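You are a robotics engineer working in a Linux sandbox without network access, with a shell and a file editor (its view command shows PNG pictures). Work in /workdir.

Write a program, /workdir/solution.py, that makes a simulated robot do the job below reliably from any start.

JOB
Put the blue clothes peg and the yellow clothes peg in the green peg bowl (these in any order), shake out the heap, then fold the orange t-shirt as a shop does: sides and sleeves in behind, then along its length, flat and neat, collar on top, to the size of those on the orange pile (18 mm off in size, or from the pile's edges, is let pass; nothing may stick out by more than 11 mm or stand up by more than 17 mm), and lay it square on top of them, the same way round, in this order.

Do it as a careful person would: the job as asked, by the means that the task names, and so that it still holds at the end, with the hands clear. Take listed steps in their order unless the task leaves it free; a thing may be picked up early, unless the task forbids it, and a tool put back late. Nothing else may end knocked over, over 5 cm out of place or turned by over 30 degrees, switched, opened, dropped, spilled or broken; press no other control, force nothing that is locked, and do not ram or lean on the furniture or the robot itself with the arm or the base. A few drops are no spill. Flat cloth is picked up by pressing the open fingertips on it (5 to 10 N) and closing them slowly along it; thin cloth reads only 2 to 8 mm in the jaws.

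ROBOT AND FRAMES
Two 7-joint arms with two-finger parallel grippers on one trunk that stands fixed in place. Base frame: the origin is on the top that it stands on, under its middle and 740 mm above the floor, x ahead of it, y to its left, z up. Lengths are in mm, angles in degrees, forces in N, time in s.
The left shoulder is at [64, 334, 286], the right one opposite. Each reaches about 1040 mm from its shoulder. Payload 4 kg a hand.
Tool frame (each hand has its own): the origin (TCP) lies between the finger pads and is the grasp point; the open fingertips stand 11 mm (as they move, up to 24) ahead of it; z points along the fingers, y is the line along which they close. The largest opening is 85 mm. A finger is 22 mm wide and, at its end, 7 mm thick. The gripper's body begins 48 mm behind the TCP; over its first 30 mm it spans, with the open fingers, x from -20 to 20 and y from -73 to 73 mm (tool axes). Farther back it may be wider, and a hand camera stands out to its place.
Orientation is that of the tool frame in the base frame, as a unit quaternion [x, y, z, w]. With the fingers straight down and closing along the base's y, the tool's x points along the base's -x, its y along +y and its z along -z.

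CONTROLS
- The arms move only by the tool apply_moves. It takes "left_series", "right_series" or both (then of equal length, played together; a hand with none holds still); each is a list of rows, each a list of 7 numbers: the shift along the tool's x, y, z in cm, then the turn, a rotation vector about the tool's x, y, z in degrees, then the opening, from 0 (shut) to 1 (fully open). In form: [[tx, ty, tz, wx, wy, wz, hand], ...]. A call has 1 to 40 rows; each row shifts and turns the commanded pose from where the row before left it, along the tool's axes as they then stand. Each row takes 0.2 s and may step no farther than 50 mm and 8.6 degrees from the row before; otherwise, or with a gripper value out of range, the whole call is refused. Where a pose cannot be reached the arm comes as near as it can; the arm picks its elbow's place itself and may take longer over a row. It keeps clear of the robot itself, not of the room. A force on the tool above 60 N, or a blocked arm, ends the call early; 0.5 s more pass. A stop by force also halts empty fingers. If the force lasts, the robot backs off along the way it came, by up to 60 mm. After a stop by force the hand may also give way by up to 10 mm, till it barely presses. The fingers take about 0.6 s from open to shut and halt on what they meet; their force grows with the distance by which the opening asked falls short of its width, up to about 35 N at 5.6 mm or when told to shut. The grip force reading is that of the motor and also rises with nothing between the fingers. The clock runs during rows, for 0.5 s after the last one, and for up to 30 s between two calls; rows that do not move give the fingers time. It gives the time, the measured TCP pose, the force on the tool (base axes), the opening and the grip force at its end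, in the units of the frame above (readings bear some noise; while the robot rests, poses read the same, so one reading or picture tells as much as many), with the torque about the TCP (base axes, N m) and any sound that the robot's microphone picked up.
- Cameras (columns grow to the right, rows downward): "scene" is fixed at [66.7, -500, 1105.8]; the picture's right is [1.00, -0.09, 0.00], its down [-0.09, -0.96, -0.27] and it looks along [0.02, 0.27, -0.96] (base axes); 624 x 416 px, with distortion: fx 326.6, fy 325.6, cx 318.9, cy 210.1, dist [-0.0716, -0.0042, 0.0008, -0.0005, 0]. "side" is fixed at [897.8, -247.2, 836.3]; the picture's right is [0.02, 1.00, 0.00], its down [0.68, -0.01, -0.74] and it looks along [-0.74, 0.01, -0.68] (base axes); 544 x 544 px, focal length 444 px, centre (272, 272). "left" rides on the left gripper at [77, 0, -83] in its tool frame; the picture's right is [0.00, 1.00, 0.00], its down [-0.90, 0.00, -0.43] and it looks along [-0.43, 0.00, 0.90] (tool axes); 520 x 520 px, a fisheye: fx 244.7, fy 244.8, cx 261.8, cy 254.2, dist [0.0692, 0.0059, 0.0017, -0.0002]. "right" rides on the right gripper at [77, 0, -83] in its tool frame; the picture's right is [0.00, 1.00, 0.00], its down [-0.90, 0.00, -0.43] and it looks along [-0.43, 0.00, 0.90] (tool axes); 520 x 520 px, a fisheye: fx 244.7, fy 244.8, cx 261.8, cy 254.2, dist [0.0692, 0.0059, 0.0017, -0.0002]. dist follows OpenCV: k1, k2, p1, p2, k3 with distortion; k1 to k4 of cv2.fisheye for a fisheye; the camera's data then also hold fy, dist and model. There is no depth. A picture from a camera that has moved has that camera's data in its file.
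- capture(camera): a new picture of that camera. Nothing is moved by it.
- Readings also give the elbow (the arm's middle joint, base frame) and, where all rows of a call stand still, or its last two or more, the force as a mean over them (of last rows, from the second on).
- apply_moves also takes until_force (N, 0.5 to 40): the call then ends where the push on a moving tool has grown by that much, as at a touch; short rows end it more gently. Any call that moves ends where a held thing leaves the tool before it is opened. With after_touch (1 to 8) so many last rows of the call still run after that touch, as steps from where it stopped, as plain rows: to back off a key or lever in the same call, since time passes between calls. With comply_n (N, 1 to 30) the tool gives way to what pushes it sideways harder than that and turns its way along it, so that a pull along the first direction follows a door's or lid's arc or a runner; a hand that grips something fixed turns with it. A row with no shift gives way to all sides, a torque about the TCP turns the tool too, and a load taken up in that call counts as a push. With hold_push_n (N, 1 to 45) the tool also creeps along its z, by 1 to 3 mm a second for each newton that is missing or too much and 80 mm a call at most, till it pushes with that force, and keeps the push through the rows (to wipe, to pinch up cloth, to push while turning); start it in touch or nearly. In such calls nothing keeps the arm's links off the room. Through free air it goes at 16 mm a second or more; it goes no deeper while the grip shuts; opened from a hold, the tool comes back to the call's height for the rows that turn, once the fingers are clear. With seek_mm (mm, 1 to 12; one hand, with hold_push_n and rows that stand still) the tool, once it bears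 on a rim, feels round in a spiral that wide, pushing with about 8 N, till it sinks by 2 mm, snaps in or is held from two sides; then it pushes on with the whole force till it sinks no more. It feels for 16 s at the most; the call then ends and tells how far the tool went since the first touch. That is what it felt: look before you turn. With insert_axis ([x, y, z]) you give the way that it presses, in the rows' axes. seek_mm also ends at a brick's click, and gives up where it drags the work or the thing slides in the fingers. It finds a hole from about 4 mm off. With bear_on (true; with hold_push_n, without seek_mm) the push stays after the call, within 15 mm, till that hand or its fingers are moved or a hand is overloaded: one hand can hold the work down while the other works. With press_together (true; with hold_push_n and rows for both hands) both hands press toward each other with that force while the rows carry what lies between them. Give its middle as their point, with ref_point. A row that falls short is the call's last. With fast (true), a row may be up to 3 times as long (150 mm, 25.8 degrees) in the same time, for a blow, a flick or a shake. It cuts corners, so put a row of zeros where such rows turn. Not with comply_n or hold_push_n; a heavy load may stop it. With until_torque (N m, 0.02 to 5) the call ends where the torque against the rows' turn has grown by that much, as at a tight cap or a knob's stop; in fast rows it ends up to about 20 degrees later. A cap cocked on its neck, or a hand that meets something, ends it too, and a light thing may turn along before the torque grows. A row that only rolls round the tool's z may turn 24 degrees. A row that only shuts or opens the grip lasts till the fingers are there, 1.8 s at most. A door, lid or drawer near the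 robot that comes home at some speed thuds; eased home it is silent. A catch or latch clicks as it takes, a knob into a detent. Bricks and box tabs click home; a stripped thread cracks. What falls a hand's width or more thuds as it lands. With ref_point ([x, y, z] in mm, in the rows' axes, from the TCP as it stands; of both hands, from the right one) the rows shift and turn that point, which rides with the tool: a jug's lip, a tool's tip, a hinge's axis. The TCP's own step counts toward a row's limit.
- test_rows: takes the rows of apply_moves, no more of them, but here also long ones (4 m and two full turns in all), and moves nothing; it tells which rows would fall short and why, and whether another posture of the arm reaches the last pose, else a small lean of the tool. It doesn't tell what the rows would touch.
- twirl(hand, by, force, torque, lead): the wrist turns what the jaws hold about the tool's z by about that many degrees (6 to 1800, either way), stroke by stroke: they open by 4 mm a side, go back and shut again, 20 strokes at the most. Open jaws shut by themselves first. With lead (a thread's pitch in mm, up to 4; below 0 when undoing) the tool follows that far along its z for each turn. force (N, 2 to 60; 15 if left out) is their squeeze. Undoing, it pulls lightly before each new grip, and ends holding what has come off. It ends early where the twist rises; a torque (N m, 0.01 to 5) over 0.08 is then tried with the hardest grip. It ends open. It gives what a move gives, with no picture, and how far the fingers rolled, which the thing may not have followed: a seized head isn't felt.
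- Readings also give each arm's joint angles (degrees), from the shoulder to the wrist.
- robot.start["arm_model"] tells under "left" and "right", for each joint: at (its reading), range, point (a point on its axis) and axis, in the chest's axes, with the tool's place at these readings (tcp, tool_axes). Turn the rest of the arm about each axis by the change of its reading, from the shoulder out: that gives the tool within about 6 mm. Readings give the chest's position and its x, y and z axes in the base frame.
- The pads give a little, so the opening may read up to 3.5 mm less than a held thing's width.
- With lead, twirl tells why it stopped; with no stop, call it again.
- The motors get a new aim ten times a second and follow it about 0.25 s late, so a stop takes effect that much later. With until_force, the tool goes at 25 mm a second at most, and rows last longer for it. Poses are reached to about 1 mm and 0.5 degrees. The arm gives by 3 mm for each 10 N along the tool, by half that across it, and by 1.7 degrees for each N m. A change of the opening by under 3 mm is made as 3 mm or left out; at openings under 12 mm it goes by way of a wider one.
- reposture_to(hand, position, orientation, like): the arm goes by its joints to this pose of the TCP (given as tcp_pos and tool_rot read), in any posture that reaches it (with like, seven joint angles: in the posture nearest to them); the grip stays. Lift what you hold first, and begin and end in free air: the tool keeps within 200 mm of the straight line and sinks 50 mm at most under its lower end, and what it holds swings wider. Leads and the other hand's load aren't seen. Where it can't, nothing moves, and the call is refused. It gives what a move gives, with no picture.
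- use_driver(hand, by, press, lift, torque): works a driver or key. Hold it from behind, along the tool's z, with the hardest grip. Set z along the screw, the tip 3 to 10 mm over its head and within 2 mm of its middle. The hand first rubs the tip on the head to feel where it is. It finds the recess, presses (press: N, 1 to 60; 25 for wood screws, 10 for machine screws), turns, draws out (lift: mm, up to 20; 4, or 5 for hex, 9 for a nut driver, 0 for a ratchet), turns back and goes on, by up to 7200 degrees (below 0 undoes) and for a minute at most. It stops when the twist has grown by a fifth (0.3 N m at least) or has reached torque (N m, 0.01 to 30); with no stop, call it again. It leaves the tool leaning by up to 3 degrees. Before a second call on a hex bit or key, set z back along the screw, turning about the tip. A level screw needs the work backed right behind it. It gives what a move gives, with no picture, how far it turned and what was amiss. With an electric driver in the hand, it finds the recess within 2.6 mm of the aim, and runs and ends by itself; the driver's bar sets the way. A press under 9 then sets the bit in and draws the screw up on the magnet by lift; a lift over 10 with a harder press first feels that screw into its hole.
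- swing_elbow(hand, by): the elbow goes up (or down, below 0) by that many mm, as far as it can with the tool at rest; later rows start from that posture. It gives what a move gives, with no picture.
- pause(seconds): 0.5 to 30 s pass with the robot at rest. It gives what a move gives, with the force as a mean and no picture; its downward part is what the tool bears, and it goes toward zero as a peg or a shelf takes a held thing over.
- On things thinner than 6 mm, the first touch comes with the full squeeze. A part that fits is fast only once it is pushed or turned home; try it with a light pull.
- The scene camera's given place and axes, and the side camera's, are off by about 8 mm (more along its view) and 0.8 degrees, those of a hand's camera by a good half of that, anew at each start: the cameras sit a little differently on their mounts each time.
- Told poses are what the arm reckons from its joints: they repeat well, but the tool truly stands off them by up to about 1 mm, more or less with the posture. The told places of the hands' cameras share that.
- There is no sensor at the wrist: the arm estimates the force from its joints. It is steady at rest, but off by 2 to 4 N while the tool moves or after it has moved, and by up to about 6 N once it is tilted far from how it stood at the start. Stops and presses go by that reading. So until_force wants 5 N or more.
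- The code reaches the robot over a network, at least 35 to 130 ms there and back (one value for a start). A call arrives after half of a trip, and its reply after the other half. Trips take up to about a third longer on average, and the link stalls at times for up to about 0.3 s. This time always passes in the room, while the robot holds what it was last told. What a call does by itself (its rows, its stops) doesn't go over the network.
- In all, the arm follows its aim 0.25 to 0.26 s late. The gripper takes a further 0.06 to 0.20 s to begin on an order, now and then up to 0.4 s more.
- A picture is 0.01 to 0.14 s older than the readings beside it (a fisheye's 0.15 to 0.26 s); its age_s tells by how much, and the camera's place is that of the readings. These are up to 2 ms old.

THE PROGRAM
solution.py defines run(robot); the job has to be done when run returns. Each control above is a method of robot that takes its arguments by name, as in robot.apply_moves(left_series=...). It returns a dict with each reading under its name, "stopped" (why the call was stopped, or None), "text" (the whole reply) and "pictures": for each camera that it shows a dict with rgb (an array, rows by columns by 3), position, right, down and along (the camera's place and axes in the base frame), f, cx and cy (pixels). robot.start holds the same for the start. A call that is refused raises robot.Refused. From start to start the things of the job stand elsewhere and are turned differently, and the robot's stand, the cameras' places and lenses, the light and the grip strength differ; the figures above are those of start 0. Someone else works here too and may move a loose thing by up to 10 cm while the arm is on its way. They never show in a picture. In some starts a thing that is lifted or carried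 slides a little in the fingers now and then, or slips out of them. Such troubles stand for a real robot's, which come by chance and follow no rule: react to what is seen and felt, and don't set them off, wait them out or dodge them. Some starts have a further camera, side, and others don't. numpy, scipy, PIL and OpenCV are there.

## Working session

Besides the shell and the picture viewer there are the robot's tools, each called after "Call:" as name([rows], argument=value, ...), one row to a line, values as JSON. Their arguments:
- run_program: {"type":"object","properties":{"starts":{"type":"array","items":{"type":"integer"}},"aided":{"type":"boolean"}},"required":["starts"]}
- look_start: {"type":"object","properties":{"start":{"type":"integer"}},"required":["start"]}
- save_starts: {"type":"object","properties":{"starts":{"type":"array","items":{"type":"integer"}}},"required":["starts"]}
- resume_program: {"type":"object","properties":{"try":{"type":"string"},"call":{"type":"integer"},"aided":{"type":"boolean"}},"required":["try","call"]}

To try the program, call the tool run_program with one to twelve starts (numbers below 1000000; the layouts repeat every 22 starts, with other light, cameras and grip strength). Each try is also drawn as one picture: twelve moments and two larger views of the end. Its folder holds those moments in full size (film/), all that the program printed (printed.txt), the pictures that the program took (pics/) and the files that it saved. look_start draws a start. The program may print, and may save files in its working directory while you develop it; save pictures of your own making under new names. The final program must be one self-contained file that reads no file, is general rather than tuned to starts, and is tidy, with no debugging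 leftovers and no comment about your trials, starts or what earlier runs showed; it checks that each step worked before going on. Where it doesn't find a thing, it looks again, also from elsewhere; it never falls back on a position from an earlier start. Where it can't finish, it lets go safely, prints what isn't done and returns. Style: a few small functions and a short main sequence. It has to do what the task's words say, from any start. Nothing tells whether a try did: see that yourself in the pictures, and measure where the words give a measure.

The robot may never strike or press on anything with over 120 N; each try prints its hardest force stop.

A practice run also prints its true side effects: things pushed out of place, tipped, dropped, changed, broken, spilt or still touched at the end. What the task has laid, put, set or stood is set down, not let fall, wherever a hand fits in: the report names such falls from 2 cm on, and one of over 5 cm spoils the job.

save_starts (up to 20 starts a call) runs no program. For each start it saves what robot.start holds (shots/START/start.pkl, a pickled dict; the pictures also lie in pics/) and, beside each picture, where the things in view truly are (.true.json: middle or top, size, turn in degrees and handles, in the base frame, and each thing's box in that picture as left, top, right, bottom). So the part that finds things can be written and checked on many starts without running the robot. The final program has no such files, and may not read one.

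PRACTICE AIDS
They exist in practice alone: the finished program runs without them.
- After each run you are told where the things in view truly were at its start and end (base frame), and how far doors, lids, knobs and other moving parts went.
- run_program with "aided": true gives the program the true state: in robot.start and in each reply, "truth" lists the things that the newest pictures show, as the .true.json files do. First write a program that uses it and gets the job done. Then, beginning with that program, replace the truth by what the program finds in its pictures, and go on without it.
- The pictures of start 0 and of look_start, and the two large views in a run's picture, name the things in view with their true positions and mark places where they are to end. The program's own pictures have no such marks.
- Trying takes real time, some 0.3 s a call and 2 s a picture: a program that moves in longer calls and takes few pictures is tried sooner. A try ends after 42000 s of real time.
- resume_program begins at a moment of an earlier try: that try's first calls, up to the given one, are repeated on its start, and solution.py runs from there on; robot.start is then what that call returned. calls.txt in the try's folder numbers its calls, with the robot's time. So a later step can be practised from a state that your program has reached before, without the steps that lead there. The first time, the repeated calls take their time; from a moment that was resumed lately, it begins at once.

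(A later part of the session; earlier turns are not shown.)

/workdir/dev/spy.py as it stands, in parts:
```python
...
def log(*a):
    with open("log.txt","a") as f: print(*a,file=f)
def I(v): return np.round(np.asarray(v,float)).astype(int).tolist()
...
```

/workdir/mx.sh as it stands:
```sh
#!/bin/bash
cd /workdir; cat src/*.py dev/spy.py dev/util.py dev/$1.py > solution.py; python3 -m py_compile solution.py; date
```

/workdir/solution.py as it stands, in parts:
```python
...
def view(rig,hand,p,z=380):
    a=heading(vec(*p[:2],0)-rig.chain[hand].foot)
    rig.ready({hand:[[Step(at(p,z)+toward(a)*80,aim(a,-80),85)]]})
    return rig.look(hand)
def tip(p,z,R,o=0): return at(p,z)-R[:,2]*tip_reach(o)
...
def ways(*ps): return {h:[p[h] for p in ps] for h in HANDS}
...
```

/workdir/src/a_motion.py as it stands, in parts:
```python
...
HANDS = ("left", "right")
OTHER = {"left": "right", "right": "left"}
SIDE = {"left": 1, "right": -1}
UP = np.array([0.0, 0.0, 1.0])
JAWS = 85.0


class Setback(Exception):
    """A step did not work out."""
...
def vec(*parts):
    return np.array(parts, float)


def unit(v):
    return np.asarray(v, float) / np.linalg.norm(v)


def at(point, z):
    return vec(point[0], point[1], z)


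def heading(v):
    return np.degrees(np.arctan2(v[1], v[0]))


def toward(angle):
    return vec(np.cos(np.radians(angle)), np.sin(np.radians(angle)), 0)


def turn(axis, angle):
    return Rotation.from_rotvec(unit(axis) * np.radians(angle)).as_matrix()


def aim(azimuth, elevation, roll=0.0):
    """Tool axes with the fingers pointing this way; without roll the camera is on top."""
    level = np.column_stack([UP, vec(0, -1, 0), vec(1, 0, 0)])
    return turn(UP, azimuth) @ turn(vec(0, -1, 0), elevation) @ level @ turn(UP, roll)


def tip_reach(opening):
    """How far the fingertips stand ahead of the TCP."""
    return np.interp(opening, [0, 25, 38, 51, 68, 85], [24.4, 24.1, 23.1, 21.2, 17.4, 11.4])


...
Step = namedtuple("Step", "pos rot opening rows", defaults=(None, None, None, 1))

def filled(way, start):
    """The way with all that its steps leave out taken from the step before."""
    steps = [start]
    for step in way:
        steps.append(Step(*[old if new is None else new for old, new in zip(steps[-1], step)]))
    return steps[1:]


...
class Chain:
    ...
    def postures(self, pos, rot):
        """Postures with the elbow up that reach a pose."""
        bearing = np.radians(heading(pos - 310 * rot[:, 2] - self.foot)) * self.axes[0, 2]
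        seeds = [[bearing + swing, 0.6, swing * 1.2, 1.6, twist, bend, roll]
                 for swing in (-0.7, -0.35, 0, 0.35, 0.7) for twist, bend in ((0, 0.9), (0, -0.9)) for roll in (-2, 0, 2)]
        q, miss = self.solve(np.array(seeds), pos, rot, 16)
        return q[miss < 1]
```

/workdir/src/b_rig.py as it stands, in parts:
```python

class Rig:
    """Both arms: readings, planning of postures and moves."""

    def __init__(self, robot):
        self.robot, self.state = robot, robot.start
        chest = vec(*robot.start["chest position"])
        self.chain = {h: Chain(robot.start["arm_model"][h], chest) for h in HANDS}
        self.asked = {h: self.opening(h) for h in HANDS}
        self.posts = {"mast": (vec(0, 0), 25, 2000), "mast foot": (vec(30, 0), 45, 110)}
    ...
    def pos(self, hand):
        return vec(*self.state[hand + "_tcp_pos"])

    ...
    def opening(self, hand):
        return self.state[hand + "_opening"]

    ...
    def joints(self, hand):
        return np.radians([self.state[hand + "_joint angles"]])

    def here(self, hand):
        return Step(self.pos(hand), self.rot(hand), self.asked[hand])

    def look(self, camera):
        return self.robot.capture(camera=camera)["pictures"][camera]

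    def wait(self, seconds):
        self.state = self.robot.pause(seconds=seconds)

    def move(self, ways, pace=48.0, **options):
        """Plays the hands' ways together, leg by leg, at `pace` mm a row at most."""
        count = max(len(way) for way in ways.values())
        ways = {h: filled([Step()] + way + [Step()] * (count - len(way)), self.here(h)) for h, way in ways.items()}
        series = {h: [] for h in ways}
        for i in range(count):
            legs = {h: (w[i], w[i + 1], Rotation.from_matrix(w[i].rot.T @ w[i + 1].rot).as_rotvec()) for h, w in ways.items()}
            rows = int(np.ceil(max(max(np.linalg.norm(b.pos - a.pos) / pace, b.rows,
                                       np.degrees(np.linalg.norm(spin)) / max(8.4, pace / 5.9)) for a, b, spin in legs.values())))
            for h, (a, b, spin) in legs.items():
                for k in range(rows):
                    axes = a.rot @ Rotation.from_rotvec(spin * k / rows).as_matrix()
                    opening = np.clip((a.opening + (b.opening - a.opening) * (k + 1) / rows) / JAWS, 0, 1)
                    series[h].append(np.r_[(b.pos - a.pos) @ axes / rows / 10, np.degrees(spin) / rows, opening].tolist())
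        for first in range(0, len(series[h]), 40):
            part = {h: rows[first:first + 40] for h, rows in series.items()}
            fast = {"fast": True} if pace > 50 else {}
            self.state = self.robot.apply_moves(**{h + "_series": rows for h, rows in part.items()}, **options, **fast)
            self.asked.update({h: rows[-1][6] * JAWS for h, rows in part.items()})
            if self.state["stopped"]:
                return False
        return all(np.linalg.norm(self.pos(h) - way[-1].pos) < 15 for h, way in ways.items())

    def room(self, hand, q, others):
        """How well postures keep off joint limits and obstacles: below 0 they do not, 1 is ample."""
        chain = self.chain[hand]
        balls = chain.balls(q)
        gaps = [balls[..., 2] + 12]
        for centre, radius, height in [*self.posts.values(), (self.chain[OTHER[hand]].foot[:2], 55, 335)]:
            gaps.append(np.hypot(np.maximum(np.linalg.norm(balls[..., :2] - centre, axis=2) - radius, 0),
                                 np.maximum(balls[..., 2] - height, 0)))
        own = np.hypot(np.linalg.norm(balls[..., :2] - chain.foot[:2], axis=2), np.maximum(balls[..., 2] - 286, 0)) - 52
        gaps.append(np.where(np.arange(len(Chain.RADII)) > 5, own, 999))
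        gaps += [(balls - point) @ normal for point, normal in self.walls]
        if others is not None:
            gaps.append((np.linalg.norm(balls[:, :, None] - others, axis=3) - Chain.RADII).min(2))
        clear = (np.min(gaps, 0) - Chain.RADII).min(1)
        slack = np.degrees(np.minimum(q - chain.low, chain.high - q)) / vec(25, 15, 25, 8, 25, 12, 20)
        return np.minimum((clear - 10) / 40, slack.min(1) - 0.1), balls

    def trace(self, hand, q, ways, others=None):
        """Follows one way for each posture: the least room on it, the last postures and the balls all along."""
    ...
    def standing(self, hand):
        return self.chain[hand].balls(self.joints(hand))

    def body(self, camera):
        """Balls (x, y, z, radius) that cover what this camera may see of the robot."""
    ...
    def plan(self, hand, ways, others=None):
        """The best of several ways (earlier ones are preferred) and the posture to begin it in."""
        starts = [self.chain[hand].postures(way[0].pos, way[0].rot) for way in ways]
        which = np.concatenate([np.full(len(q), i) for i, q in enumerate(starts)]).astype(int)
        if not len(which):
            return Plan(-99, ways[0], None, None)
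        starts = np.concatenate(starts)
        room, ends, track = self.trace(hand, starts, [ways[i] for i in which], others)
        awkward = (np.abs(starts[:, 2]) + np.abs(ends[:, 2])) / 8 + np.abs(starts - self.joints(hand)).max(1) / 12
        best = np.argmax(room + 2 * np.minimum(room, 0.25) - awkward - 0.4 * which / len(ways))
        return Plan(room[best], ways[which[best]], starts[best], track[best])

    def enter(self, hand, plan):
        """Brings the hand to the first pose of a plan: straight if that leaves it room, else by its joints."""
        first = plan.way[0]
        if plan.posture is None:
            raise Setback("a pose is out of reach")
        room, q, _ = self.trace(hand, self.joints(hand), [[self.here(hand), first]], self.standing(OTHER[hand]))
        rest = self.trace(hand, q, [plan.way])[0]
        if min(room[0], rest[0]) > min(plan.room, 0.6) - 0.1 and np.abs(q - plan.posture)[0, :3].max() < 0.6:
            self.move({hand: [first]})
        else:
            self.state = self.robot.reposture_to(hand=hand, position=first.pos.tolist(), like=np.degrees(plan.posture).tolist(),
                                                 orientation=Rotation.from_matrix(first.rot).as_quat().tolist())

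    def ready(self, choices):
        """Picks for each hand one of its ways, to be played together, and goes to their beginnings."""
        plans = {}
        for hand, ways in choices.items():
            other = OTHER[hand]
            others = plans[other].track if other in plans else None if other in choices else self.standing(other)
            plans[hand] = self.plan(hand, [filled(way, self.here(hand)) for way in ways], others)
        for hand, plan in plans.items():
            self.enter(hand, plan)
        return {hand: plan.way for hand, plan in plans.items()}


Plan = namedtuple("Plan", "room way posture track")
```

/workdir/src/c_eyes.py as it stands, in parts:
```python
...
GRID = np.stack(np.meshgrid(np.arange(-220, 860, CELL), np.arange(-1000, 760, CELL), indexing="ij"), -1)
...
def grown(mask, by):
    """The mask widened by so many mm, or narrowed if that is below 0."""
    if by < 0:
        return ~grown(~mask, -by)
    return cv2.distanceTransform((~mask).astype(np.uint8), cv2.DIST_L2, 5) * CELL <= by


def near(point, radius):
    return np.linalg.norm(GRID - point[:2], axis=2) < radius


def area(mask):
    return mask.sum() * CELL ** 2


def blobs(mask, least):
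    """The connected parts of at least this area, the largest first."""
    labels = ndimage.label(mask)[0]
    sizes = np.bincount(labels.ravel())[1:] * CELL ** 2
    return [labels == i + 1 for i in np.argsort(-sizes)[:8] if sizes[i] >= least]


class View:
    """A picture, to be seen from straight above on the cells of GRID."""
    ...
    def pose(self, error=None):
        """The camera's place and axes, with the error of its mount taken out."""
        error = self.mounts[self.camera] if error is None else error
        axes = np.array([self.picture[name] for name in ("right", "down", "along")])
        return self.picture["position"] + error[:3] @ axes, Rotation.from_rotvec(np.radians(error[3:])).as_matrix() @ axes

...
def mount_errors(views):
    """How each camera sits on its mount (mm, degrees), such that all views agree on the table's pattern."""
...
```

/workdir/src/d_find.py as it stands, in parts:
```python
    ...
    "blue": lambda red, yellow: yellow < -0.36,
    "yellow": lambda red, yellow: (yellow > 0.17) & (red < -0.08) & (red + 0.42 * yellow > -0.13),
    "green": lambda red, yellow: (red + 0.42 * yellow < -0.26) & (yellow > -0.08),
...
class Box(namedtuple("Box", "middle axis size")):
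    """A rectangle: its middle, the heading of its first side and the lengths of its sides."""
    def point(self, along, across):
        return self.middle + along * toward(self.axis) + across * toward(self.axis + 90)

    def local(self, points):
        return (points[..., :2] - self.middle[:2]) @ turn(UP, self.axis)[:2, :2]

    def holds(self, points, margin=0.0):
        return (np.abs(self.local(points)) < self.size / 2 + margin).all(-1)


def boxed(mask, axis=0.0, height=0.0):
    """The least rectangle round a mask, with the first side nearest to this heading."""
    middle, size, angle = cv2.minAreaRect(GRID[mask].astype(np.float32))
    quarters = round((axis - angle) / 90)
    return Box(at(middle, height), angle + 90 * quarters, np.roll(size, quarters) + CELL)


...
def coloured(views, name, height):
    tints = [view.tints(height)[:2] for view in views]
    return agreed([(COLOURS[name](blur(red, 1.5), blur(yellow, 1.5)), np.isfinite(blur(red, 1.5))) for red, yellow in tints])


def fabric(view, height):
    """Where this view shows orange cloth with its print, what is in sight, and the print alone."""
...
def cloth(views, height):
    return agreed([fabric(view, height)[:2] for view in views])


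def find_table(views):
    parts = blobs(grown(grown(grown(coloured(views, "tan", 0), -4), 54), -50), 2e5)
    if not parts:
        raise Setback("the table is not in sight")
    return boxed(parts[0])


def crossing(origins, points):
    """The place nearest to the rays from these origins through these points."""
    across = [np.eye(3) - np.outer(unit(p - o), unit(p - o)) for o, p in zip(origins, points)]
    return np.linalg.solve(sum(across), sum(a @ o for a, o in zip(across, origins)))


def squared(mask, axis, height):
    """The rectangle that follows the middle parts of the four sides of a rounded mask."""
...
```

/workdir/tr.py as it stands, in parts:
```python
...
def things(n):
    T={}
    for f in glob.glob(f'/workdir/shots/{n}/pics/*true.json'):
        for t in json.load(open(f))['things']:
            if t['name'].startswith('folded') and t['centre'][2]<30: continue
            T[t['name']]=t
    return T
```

View /workdir/pics/t.png

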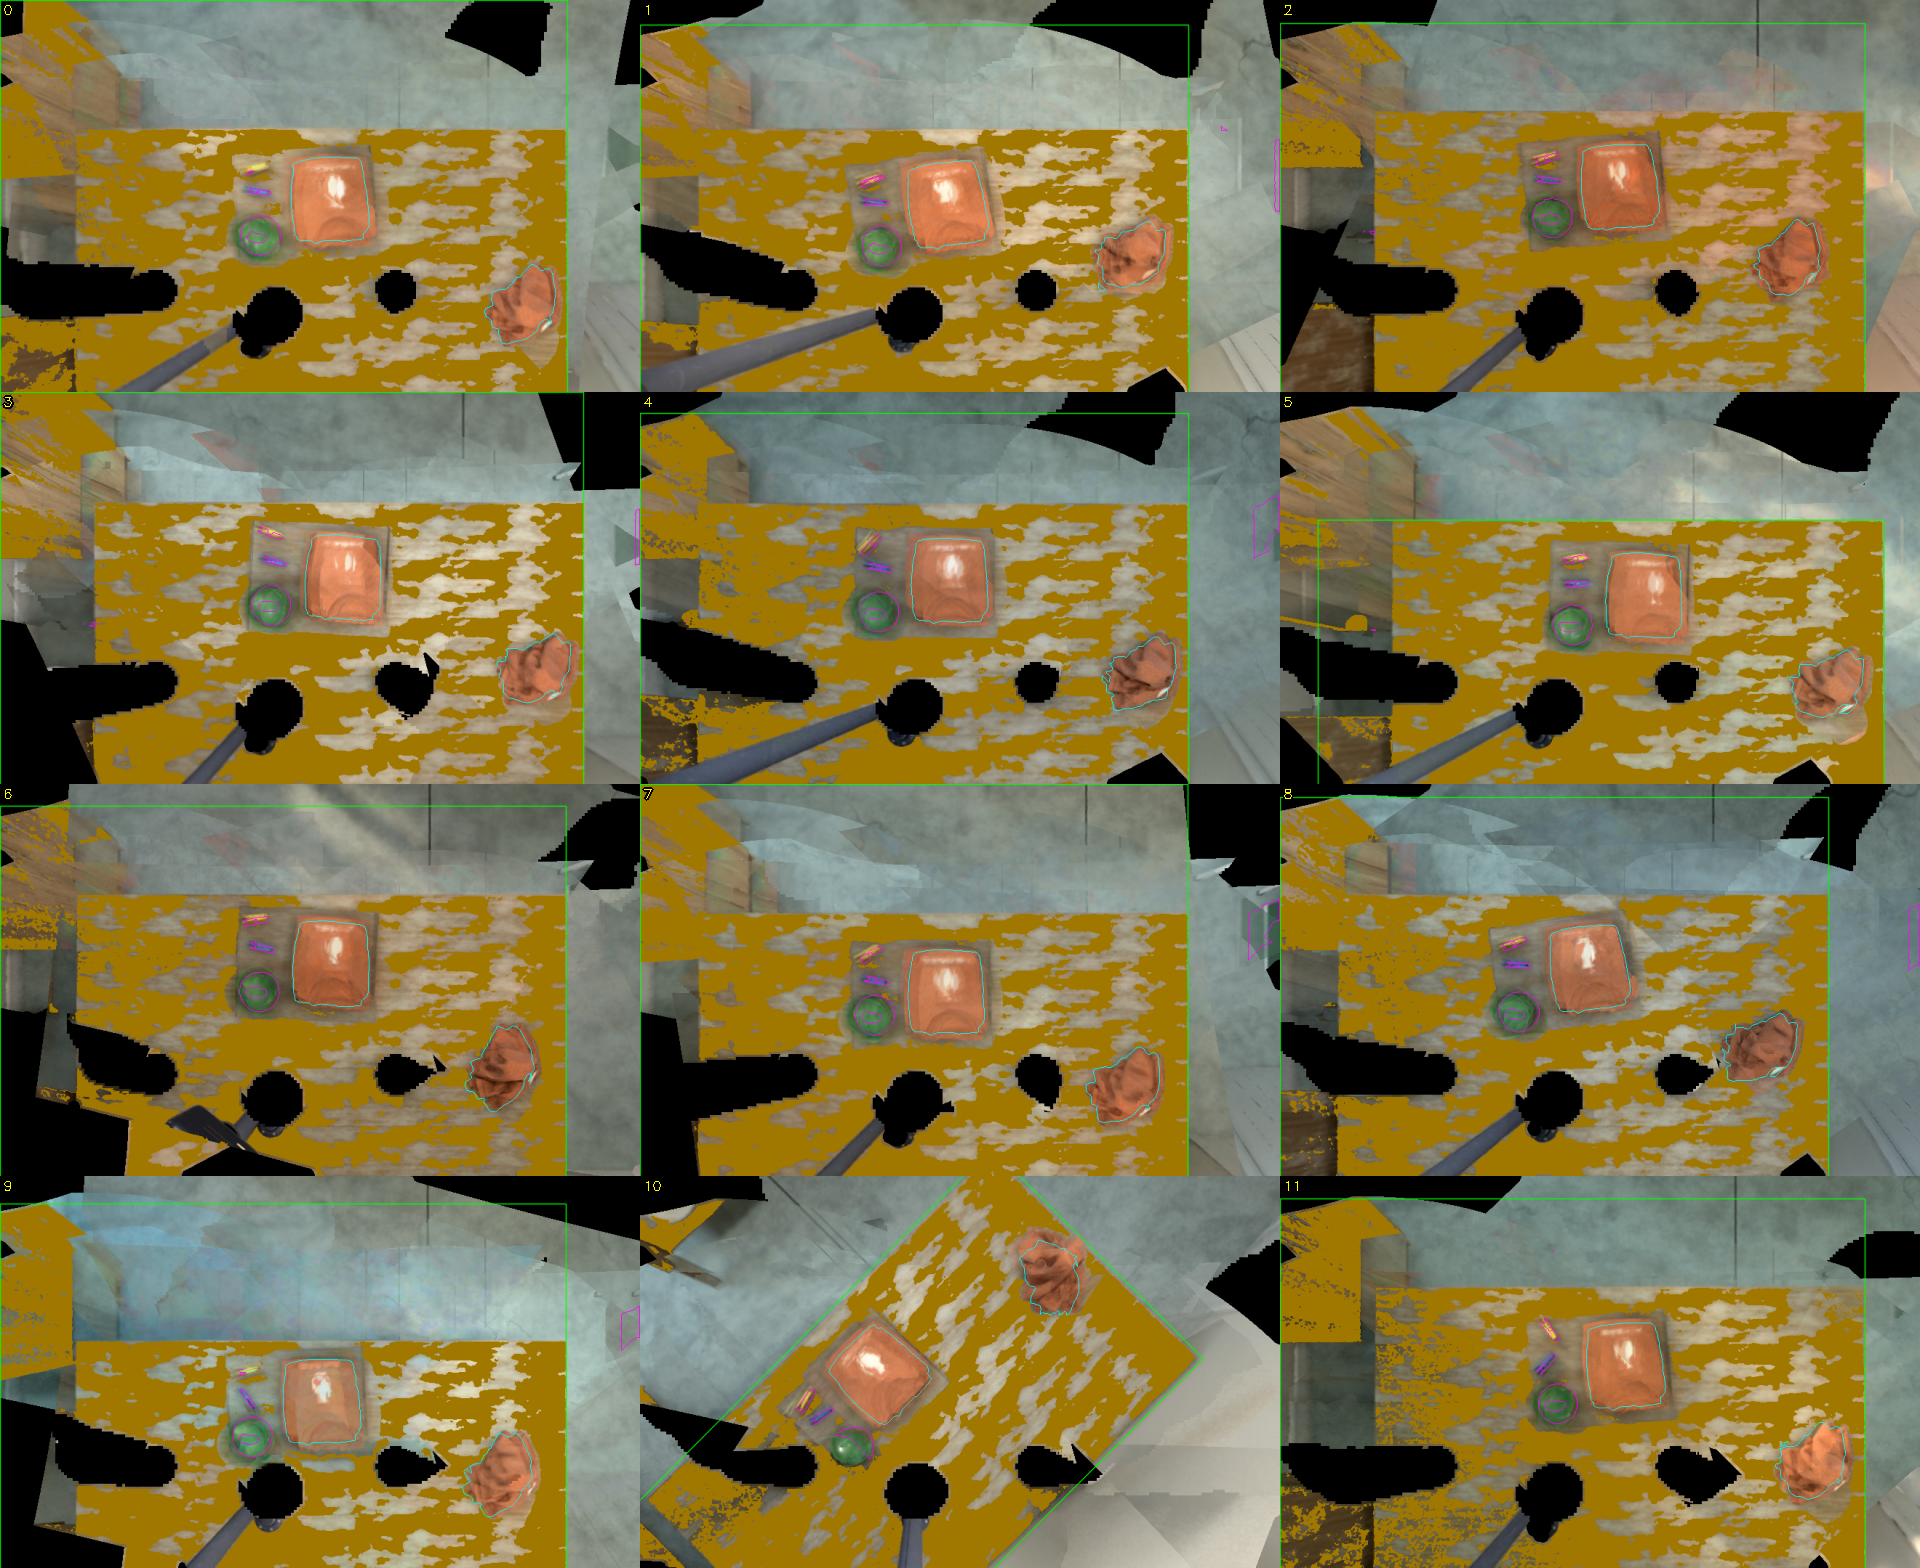

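```bash
cd /workdir; python3 - <<'E'
s=open('src/b_rig.py').read()
s=s.replace('''    def look(self, camera):
        return self.robot.capture(camera=camera)["pictures"][camera]

''','''    def tip(self, hand):
        return self.pos(hand) + self.rot(hand)[:, 2] * tip_reach(self.opening(hand))

''')
s=s.replace('''        ways = {h: filled([Step()] + way + [Step()] * (count - len(way)), self.here(h)) for h, way in ways.items()}''','''        ways = {h: filled([Step()] + way + [Step()] * (count - len(way)), self.here(h)) for h, way in ways.items()}''')
a=s.index('    def enter(self')
s=s[:a]+'''    def enter(self, hand, plan):
        """Brings the hand to the first pose of a plan: straight if that leaves it room, else by its joints."""
        first = plan.way[0]
        room, q, _ = self.trace(hand, self.joints(hand), [[self.here(hand), first]], self.standing(OTHER[hand]))
        rest = self.trace(hand, q, [plan.way])[0]
        if min(room[0], rest[0]) < min(plan.room, 0.6) - 0.1 or np.abs(q - plan.posture)[0, :3].max() > 0.6:
            try:
                self.state = self.robot.reposture_to(hand=hand, position=first.pos.tolist(), like=np.degrees(plan.posture).tolist(),
                                                     orientation=Rotation.from_matrix(first.rot).as_quat().tolist())
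            except self.robot.Refused:
                if room[0] < -0.1:
                    raise Setback(f"the {hand} arm finds no way")
        self.go({hand: [first]})

    def begin(self, plans):
        """Goes to the beginnings of these plans and returns the rest of their ways."""
        if min(plan.room for plan in plans.values()) < -0.25:
            raise Setback("a place is out of reach")
        free = {h: self.room(h, plan.posture[None], self.standing(OTHER[h]))[0][0] for h, plan in plans.items()}
        order = sorted(plans, key=free.get, reverse=True)
        if len(plans) > 1 and free[order[0]] < min(0.3, plans[order[0]].room - 0.05):
            self.stand_aside(order[1])
        for hand in order:
            self.enter(hand, plans[hand])
        return {hand: plan.way[1:] for hand, plan in plans.items()}

    def aside(self, hand):
        """A plan that takes this hand out of the other's way."""
        return self.plan(hand, [[Step(at(self.chain[hand].foot + 320 * toward(15 * SIDE[hand]), 400), aim(15 * SIDE[hand], -90))]])

    def stand_aside(self, hand):
        self.enter(hand, self.aside(hand))

    def one(self, ways, hands=HANDS):
        """Begins the best of these ways with the hand that suits it; returns that hand and the rest of the way."""
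        plans = {h: self.plan(h, ways, self.aside(OTHER[h]).track) for h in hands}
        hand = max(plans, key=lambda h: plans[h].merit)
        plan = plans[hand]
        if self.trace(hand, plan.posture[None], [plan.way], self.standing(OTHER[hand]))[0][0] < plan.room - 0.01:
            self.stand_aside(OTHER[hand])
        return hand, self.begin({hand: plan})[hand]

    def pair(self, choices):
        """Plans for both hands, to be played together, from the ways that each has to choose from."""
        left = self.plan("left", choices["left"])
        return {"left": left, "right": self.plan("right", choices["right"], left.track)}

    def both(self, options):
        """Begins the first of these pairs of choices that leaves ample room, else the best one."""
        best = None
        for rank, choices in enumerate(options):
            plans = self.pair(choices)
            merit = min(plan.merit for plan in plans.values()) - 0.03 * rank
            if best is None or merit > best[0]:
                best = merit, plans
            if merit > 0.7:
                break
        return self.begin(best[1])
'''
s=s.replace('''    def room(self, hand, q, others):''','''    def go(self, ways, pace=48.0):
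        if not self.move(ways, pace):
            raise Setback(self.state["stopped"] or "a move fell short")

    def room(self, hand, q, others):''')
s=s.replace('''        starts = [self.chain[hand].postures(''','''        ways = [filled(way, self.here(hand)) for way in ways]
        starts = [self.chain[hand].postures(''')
s=s.replace('return Plan(-99, ways[0], None, None)','return Plan(-99, -99, ways[0], None, None)')
s=s.replace('''        best = np.argmax(room + 2 * np.minimum(room, 0.25) - awkward - 0.4 * which / len(ways))
        return Plan(room[best], ways''','''        merit = room + 2 * np.minimum(room, 0.25) - awkward - 0.4 * which / len(ways)
        best = merit.argmax()
        return Plan(merit[best], room[best], ways''')
s=s.replace('''class Rig:''','''Plan = namedtuple("Plan", "merit room way posture track")


class Rig:''')
open('src/b_rig.py','w').write(s)

s=open('src/a_motion.py').read()
s=s.replace('''def filled(way, start):''','''def touching(point, height, rot, opening=0.0, rows=1):
    """The step that brings the fingertips over a point."""
    return Step(at(point, height) - rot[:, 2] * tip_reach(opening), rot, opening, rows)


def filled(way, start):''')
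open('src/a_motion.py','w').write(s)

s=open('src/d_find.py').read()
s=s.replace('coloured(views, "tan", 0), -4), 54), -50), 2e5)','coloured(views, "tan", 0), -4), 54), -50) & (GRID[..., 1] < 440), 2e5)')
s=s.replace('''def find_table(views):
''','''def find_table(views):
    """The table's top, as far to the left as the work goes."""
''')
s=s.replace('(yellow > 0.17) & (red < -0.08) & (red + 0.42 * yellow > -0.13)','(yellow > -0.04) & (red < -0.08) & (red + 0.42 * yellow > -0.18)')
s+='''

def find_pile(views, where):
    """The top of the pile; its axis points from the collar over the print to the fold."""
    for part in blobs(cloth(views, 40) & where, 25000):
        box = boxed(part)
        prints = [(view.pose()[0], white & part) for view in views for _, seen, white in [fabric(view, 40)]
                  if seen[part].mean() > 0.97 and area(white & part) > 1000]
        if area(part) > 0.84 * box.size.prod() and box.size.max() < 300 and len(prints) > 1:
            mark = crossing([origin for origin, _ in prints], [at(GRID[white].mean(0), 40) for _, white in prints])
            return squared(blobs(cloth(views, mark[2] - 7) & grown(part, 20), 0)[0], heading(mark - box.middle), mark[2])


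def find_bowl(views, where):
    for part in blobs(grown(grown(coloured(views, "green", 45) & where, 10), -10), 3000):
        middle, radius = cv2.minEnclosingCircle(GRID[part].astype(np.float32))
        if radius < 80:
            return Box(at(middle, 45), 0, vec(2, 2) * radius)


def find_peg(views, where, colour):
    green = ndimage.binary_fill_holes(coloured(views, "green", 20))
    mask = coloured(views, colour, 20) & where & ~(grown(green, 5) & grown(~green, 5))
    for part in blobs(grown(grown(mask, 4), -4), 350):
        cells = GRID[part]
        axis = heading(np.linalg.eigh(np.cov(cells.T))[1][:, 1])
        low, high = np.percentile(Box(vec(0, 0), axis, None).local(cells), [1, 99], 0)
        if (high - low < (95, 40)).all():
            return Box(turn(UP, axis) @ at((low + high) / 2, 20), axis, high - low)


class Eyes:
    """Takes pictures; at first it learns how the cameras sit and where the table is."""

    ROUND = ({"left": (400, 250), "right": (330, -600)}, {"left": (335, 40), "right": (335, -200)})

    def __init__(self, rig):
        self.rig, self.mounts = rig, {camera: np.zeros(6) for camera in HANDS + ("scene",)}
        first = [View(rig.state["pictures"][camera], camera, self.mounts, rig.body(camera)) for camera in HANDS]
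        self.latest = self.look_round()
        self.mounts.update(mount_errors(first + self.latest))
        self.table = find_table(first + self.latest)
        self.top = self.table.holds(GRID, 10)

    def snap(self, camera):
        return View(self.rig.robot.capture(camera=camera)["pictures"][camera], camera, self.mounts, self.rig.body(camera))

    def lookout(self, hand, spot, height):
        """The way that holds this hand's camera over a spot, or as near as it comes with ease."""
        foot = self.rig.chain[hand].foot
        bearing, reach = heading(at(spot, 0) - foot), np.linalg.norm(at(spot, 0) - foot)
        return [Step(at(foot + toward(bearing) * np.clip(reach - CAMERA, 220, 560), height), aim(bearing, -90))]

    def look(self, spots, height=400):
        choices = {hand: [self.lookout(hand, spot, height)] for hand, spot in spots.items()}
        if len(spots) > 1:
            self.rig.both([choices])
        else:
            self.rig.one(*choices.values(), hands=spots)
        self.rig.wait(0.5)
        return [self.snap(hand) for hand in spots]

    def look_round(self):
        return [view for spots in self.ROUND for view in self.look(spots)] + [self.snap("scene")]

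    def look_at(self, spot):
        """Pictures from both hands, side by side over a spot."""
        return self.look({h: at(spot, 0) + 135 * unit(self.rig.chain[h].foot - at(spot, 0) + vec(0, 400 * SIDE[h], 0)) for h in HANDS})

    def find(self, name, finder, views):
        """What a finder sees in these views, or else on a new look round."""
        found = finder(views)
        if found is None:
            found = finder(self.look_round())
        if found is None:
            raise Setback(f"the {name} is not in sight")
        return found
'''
open('src/d_find.py','w').write(s)
s=open('src/a_motion.py').read()
s=s.replace("JAWS = 85.0\n","JAWS = 85.0\nCAMERA = 77.0\n")
open('src/a_motion.py','w').write(s)
E
cat > src/e_pegs.py <<'E'


# ---------------------------------------------------------------- pegs

def take_peg(rig, eyes, colour, peg):
    """Looks at the peg from close by and grips it across; returns the hand that holds it."""
    rots = [aim(peg.axis + half, -90) for half in (0, 180)]
    hand, _ = rig.one([[touching(peg.middle - 50 * rot[:, 0], 150, rot, 36), touching(peg.middle, 12, rot, 36)] for rot in rots])
    rig.wait(0.5)
    peg = find_peg([eyes.snap(hand)], near(peg.middle, 70), colour)
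    if peg is None or peg.size[0] < 55:
        raise Setback(f"the {colour} peg has moved")
    yaw = heading(rig.rot(hand)[:, 0])
    rot = aim(yaw + (peg.axis - yaw + 90) % 180 - 90, -90)
    rig.go({hand: [touching(peg.middle, 75, rot, 36), touching(peg.middle, 32, rot, 36, rows=2)]})
    rig.move({hand: [touching(peg.middle, 0, rot, 36)]}, pace=2.5, until_force=6)
    floor = rig.tip(hand)[2]
    rig.go({hand: [touching(peg.middle, floor + 3, rot, 36), Step(opening=10, rows=4), Step(rows=3)]})
    rig.go({hand: [Step(rig.pos(hand) + 140 * UP, rows=5)]})
    if not 11 < rig.opening(hand) < 26:
        raise Setback(f"the {colour} peg is not in the jaws")
    return hand


def lower_into_bowl(rig, eyes, hand, bowl, offset):
    """Sets the held peg down in the bowl, lying along y, this far ahead of the middle."""
    rots = [aim(yaw, -90) for yaw in (-90, 90)]
    for _ in range(3):
        rig.one([[touching(bowl.middle - CAMERA * rot[:, 0], 170, rot, 10), touching(bowl.middle, 20, rot, 10)] for rot in rots], [hand])
        rig.wait(0.5)
        before, bowl = bowl, eyes.find("bowl", lambda views: find_bowl(views, eyes.top), [eyes.snap(hand)])
        if np.linalg.norm(bowl.middle - before.middle) < 15:
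            break
    spot, rot = bowl.middle + vec(offset, 0, 0), rig.rot(hand)
    rig.go({hand: [touching(spot, 95, rot, 10), touching(spot, 48, rot, 10, rows=3)]})
    rig.move({hand: [touching(spot, 6, rot, 10)]}, pace=2.5, until_force=5)
    rig.go({hand: [Step(rig.pos(hand) + UP, opening=26, rows=3), Step(rows=2), Step(rig.pos(hand) + 60 * UP, rows=4), touching(spot, 170, rot, 26)]})


def stow_peg(rig, eyes, colour, offset):
    """One attempt at a peg; true if it lies in the bowl already."""
    bowl = eyes.find("bowl", lambda views: find_bowl(views, eyes.top), eyes.latest)
    peg = eyes.find(colour + " peg", lambda views: find_peg([v for v in views if v.camera in HANDS], eyes.top, colour), eyes.latest)
    if np.linalg.norm((peg.middle - bowl.middle)[:2]) < bowl.size[0] / 3:
        return True
    hand = take_peg(rig, eyes, colour, peg)
    lower_into_bowl(rig, eyes, hand, bowl, offset)
    eyes.latest = eyes.look({hand: rig.tip(hand)}, 260)
    return False


# ---------------------------------------------------------------- board

def board_under(pile, bowl):
    """The least that the board must cover to bear pile and bowl; its axis points to the pile's left."""
    left = max(pile.local(bowl.middle)[1] + bowl.size[0] / 2, pile.size[1] / 2)
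    return Box(pile.point(0, (left - pile.size[1] / 2) / 2), pile.axis + 90, vec(left + pile.size[1] / 2, pile.size[0]))


def push_board(rig, eyes, board, shift):
    """Sets two fingertips on the table behind the board and slides it along."""
    ahead, length = unit(shift), np.linalg.norm(shift)
    rim = board.middle - ahead * board.size[0] / 2 - 0.4 * board.size[0] / 2 * np.sign(ahead @ toward(board.axis)) * (toward(board.axis) - ahead * (ahead @ toward(board.axis)))
    start, end = rim - 65 * ahead, rim + (length - 20) * ahead
    rots = [turn(toward(heading(ahead) + 90), lean) @ turn(vec(0, 1, 0), side) @ aim(heading(ahead) + half, -90)
            for side in (0, 3) for lean in (0, -15) for half in (0, 180)]
    hand, way = rig.one([[touching(start, 160, rot, JAWS), touching(start, 25, rot, JAWS), touching(start, 6, rot, JAWS),
                          touching(end, 6, rot, JAWS), touching(end - 12 * ahead, 10, rot, JAWS), touching(end - 25 * ahead, 160, rot, JAWS)] for rot in rots])
    rig.go({hand: way[:1]})
    if not rig.move({hand: way[1:2]}, until_force=8):
        raise Setback("there is no room beside the board")
    rig.go({hand: way[2:3]}, pace=20)
    rig.go({hand: way[3:]})


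def slide_board(rig, eyes, pile, goal):
    """Slides the board until the pile stands at the goal; returns the pile as it is seen there."""
    for _ in range(5):
        views = eyes.look_at(pile.middle)
        pile = eyes.find("pile", lambda seen: find_pile(seen, near(pile.middle, 300)), views)
        shift = at(goal - pile.middle, 0)
        if abs(shift @ toward(pile.axis + 90)) < 15:
            break
        shift *= 0.6 if np.linalg.norm(shift) > 280 else 1
        bowl = eyes.find("bowl", lambda seen: find_bowl(seen, near(pile.middle, 400)), views)
        push_board(rig, eyes, board_under(pile, bowl), shift)
        pile = pile._replace(middle=pile.middle + shift)
    return pile
E
cat > dev/util.py <<'E'

def B(b): return None if b is None else f"{I(b.middle)} ax{b.axis:.1f} {I(b.size)}"
def logged(name,fmt=B):
    f=globals()[name]
    def g(*a,**k):
        r=f(*a,**k); log('   >',name,fmt(r)); return r
    globals()[name]=g
for _n in ('find_table','find_pile','find_bowl','find_peg'): logged(_n)
def tell(spy):
    for k,t in spy.things.items():
        if 'yaw' in t: log('   TRUE',k,I(t['centre']),t['yaw'],t['tilt'])
def guarded(f):
    def run(robot):
        try: f(robot)
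        except Exception: log(traceback.format_exc())
    return run
def keep(eyes):
    json.dump({k:v.tolist() for k,v in eyes.mounts.items()},open('mounts.json','w'))
    json.dump([eyes.table.middle.tolist(),eyes.table.axis,eyes.table.size.tolist()],open('table.json','w'))
E
cat > dev/e14.py <<'E'
@guarded
def run(robot):
    rig,spy=begin(robot)
    eyes=Eyes(rig); keep(eyes)
    pile=find_pile(eyes.latest,eyes.top)
    for c,o in (('blue',-13),('yellow',13)):
        for k in range(4):
            try:
                if stow_peg(rig,eyes,c,o): break
            except Setback as e:
                log('SETBACK',e); eyes.latest=eyes.look_round()
    tell(spy)
    home=pile.middle
    pile=slide_board(rig,eyes,pile,vec(max(home[0],320),304,0)); tell(spy)
    pile=slide_board(rig,eyes,pile,home); tell(spy)
E
./mx.sh e14
```

```text
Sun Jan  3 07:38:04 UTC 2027
```

Call:
run_program(starts=[0,1,4,5,7,14], aided=true)

```text
start 0: the program ran to its end; ended at 205 s after 124 calls; force stops 0; side effects: none; picture: runs/037_start0/film.png
truly, at the start (base frame, mm): blue clothes peg middle [331.0, 47.0, 20.0], turned 81.0 degrees; green peg bowl middle [211.0, 41.0, 32.0], turned 93.0 degrees; yellow clothes peg middle [391.0, 51.0, 20.0], turned 105.0 degrees; orange t-shirt middle [16.0, -687.0, 35.0], its own corners (two of the hem, then the upper outer ends) [[95.0, -693.0, 2.0], [18.0, -711.0, 2.0], [0.0, -587.0, 1.0], [75.0, -760.0, 3.0]], the middle of its top edge [-77.0, -634.0, 2.0], 18% lying open; folded orange t-shirt middle [308.0, -146.0, 43.0], turned 94.0 degrees; folded orange t-shirt middle [302.0, -153.0, 22.0], turned 92.0 degrees; shirt board middle [298.0, -80.0, 6.0], turned 93.0 degrees
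truly, at the end (base frame, mm): blue clothes peg middle [214.0, 49.0, 28.0], turned 89.0 degrees; green peg bowl middle [227.0, 49.0, 32.0], turned 91.0 degrees; yellow clothes peg middle [238.0, 50.0, 27.0], turned 94.0 degrees; orange t-shirt middle [16.0, -687.0, 35.0], its own corners (two of the hem, then the upper outer ends) [[95.0, -693.0, 2.0], [18.0, -711.0, 2.0], [0.0, -587.0, 1.0], [75.0, -760.0, 3.0]], the middle of its top edge [-77.0, -634.0, 2.0], 18% lying open; folded orange t-shirt middle [319.0, -141.0, 43.0], turned 93.0 degrees; folded orange t-shirt middle [314.0, -148.0, 22.0], turned 90.0 degrees; shirt board middle [312.0, -75.0, 6.0], turned 91.0 degrees

start 1: the program ran to its end; ended at 180 s after 111 calls; force stops 0; side effects: pile board was pushed out of place; picture: runs/037_start1/film.png
truly, at the start (base frame, mm): blue clothes peg middle [301.0, 111.0, 20.0], turned 87.0 degrees; green peg bowl middle [183.0, 93.0, 32.0], turned 99.0 degrees; yellow clothes peg middle [361.0, 120.0, 20.0], turned 111.0 degrees; orange t-shirt middle [154.0, -597.0, 35.0], its own corners (two of the hem, then the upper outer ends) [[229.0, -625.0, 2.0], [150.0, -621.0, 2.0], [166.0, -497.0, 1.0], [191.0, -684.0, 3.0]], the middle of its top edge [79.0, -521.0, 2.0], 18% lying open; folded orange t-shirt middle [296.0, -84.0, 43.0], turned 100.0 degrees; folded orange t-shirt middle [291.0, -92.0, 22.0], turned 97.0 degrees; shirt board middle [280.0, -19.0, 6.0], turned 99.0 degrees
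truly, at the end (base frame, mm): blue clothes peg middle [221.0, 503.0, 27.0], turned 86.0 degrees; green peg bowl middle [231.0, 503.0, 32.0], turned 92.0 degrees; yellow clothes peg middle [242.0, 503.0, 28.0], turned 87.0 degrees; orange t-shirt middle [154.0, -597.0, 35.0], its own corners (two of the hem, then the upper outer ends) [[229.0, -625.0, 2.0], [150.0, -621.0, 2.0], [166.0, -497.0, 1.0], [191.0, -684.0, 3.0]], the middle of its top edge [79.0, -521.0, 2.0], 18% lying open; folded orange t-shirt middle [325.0, 313.0, 43.0], turned 93.0 degrees; folded orange t-shirt middle [319.0, 307.0, 22.0], turned 90.0 degrees

start 4: the program ran to its end; ended at 210 s after 120 calls; force stops 0; side effects: pile board was pushed out of place; picture: runs/037_start4/film.png
truly, at the start (base frame, mm): blue clothes peg middle [375.0, 100.0, 20.0], turned 78.0 degrees; green peg bowl middle [255.0, 100.0, 32.0], turned 90.0 degrees; yellow clothes peg middle [438.0, 124.0, 20.0], turned -43.0 degrees; orange t-shirt middle [84.0, -629.0, 35.0], its own corners (two of the hem, then the upper outer ends) [[162.0, -648.0, 2.0], [83.0, -653.0, 2.0], [85.0, -528.0, 1.0], [130.0, -711.0, 3.0]], the middle of its top edge [1.0, -562.0, 2.0], 18% lying open; folded orange t-shirt middle [340.0, -92.0, 43.0], turned 91.0 degrees; folded orange t-shirt middle [335.0, -98.0, 22.0], turned 89.0 degrees; shirt board middle [335.0, -25.0, 6.0], turned 90.0 degrees
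truly, at the end (base frame, mm): blue clothes peg middle [243.0, 503.0, 27.0], turned 91.0 degrees; green peg bowl middle [252.0, 504.0, 32.0], turned 90.0 degrees; yellow clothes peg middle [262.0, 504.0, 27.0], turned -89.0 degrees; orange t-shirt middle [84.0, -629.0, 35.0], its own corners (two of the hem, then the upper outer ends) [[162.0, -648.0, 2.0], [83.0, -653.0, 2.0], [85.0, -528.0, 1.0], [130.0, -711.0, 3.0]], the middle of its top edge [1.0, -562.0, 2.0], 18% lying open; folded orange t-shirt middle [339.0, 312.0, 43.0], turned 92.0 degrees; folded orange t-shirt middle [333.0, 306.0, 22.0], turned 89.0 degrees

start 5: the program ran to its end; ended at 74 s after 44 calls; force stops 0; side effects: none; picture: runs/037_start5/film.png
truly, at the start (base frame, mm): blue clothes peg middle [330.0, -58.0, 20.0], turned 93.0 degrees; green peg bowl middle [218.0, -47.0, 32.0], turned 88.0 degrees; yellow clothes peg middle [398.0, -53.0, 20.0], turned 100.0 degrees; orange t-shirt middle [47.0, -755.0, 35.0], its own corners (two of the hem, then the upper outer ends) [[121.0, -786.0, 2.0], [42.0, -778.0, 2.0], [64.0, -655.0, 1.0], [81.0, -843.0, 3.0]], the middle of its top edge [-24.0, -676.0, 2.0], 18% lying open; folded orange t-shirt middle [297.0, -242.0, 43.0], turned 89.0 degrees; shirt board middle [294.0, -175.0, 6.0], turned 88.0 degrees; folded orange t-shirt middle [291.0, -248.0, 22.0], turned 87.0 degrees
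truly, at the end (base frame, mm): blue clothes peg middle [204.0, -46.0, 28.0], turned 86.0 degrees; green peg bowl middle [216.0, -47.0, 32.0], turned 89.0 degrees; yellow clothes peg middle [228.0, -46.0, 28.0], turned 93.0 degrees; orange t-shirt middle [47.0, -755.0, 35.0], its own corners (two of the hem, then the upper outer ends) [[121.0, -786.0, 2.0], [42.0, -778.0, 2.0], [64.0, -655.0, 1.0], [81.0, -843.0, 3.0]], the middle of its top edge [-24.0, -676.0, 2.0], 18% lying open; folded orange t-shirt middle [297.0, -242.0, 43.0], turned 89.0 degrees; shirt board middle [294.0, -175.0, 6.0], turned 88.0 degrees; folded orange t-shirt middle [291.0, -248.0, 22.0], turned 87.0 degrees

start 7: the program ran to its end; ended at 249 s after 153 calls; force stops 0; side effects: none; picture: runs/037_start7/film.png
truly, at the start (base frame, mm): blue clothes peg middle [318.0, 110.0, 20.0], turned 79.0 degrees; green peg bowl middle [223.0, 112.0, 32.0], turned -86.0 degrees; yellow clothes peg middle [390.0, 124.0, 20.0], turned 124.0 degrees; orange t-shirt middle [20.0, -582.0, 35.0], its own corners (two of the hem, then the upper outer ends) [[98.0, -599.0, 2.0], [19.0, -606.0, 2.0], [19.0, -481.0, 1.0], [68.0, -663.0, 3.0]], the middle of its top edge [-64.0, -517.0, 2.0], 18% lying open; folded orange t-shirt middle [286.0, -82.0, 43.0], turned 92.0 degrees; folded orange t-shirt middle [280.0, -89.0, 22.0], turned 89.0 degrees; shirt board middle [280.0, -15.0, 6.0], turned 91.0 degrees
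truly, at the end (base frame, mm): blue clothes peg middle [228.0, 118.0, 28.0], turned 92.0 degrees; green peg bowl middle [240.0, 119.0, 32.0], turned -87.0 degrees; yellow clothes peg middle [250.0, 120.0, 27.0], turned 95.0 degrees; orange t-shirt middle [20.0, -582.0, 35.0], its own corners (two of the hem, then the upper outer ends) [[98.0, -599.0, 2.0], [19.0, -606.0, 2.0], [19.0, -481.0, 1.0], [68.0, -663.0, 3.0]], the middle of its top edge [-64.0, -517.0, 2.0], 18% lying open; folded orange t-shirt middle [305.0, -76.0, 43.0], turned 92.0 degrees; folded orange t-shirt middle [300.0, -82.0, 22.0], turned 89.0 degrees; shirt board middle [299.0, -9.0, 6.0], turned 90.0 degrees
solution.py:336: RuntimeWarning: overflow encountered in multiply
  return cv2.distanceTransform((~mask).astype(np.uint8), cv2.DIST_L2, 5) * CELL <= by

start 14: the program ran to its end; ended at 180 s after 102 calls; force stops 0; side effects: pile board was pushed out of place; picture: runs/037_start14/film.png
truly, at the start (base frame, mm): blue clothes peg middle [244.0, 76.0, 20.0], turned -144.0 degrees; green peg bowl middle [142.0, 63.0, 32.0], turned 93.0 degrees; yellow clothes peg middle [322.0, 72.0, 20.0], turned 105.0 degrees; orange t-shirt middle [35.0, -627.0, 35.0], its own corners (two of the hem, then the upper outer ends) [[114.0, -616.0, 2.0], [44.0, -650.0, 1.0], [-2.0, -533.0, 1.0], [109.0, -686.0, 3.0]], the middle of its top edge [-67.0, -596.0, 2.0], 18% lying open; folded orange t-shirt middle [237.0, -125.0, 43.0], turned 94.0 degrees; folded orange t-shirt middle [232.0, -131.0, 22.0], turned 91.0 degrees; shirt board middle [228.0, -58.0, 6.0], turned 93.0 degrees
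truly, at the end (base frame, mm): blue clothes peg middle [249.0, 511.0, 26.0], turned -91.0 degrees; green peg bowl middle [254.0, 511.0, 32.0], turned 85.0 degrees; yellow clothes peg middle [267.0, 511.0, 28.0], turned 87.0 degrees; orange t-shirt middle [35.0, -627.0, 35.0], its own corners (two of the hem, then the upper outer ends) [[114.0, -616.0, 2.0], [44.0, -650.0, 1.0], [-2.0, -533.0, 1.0], [109.0, -686.0, 3.0]], the middle of its top edge [-67.0, -596.0, 2.0], 18% lying open; folded orange t-shirt middle [326.0, 313.0, 43.0], turned 87.0 degrees; folded orange t-shirt middle [320.0, 307.0, 22.0], turned 84.0 degrees
```

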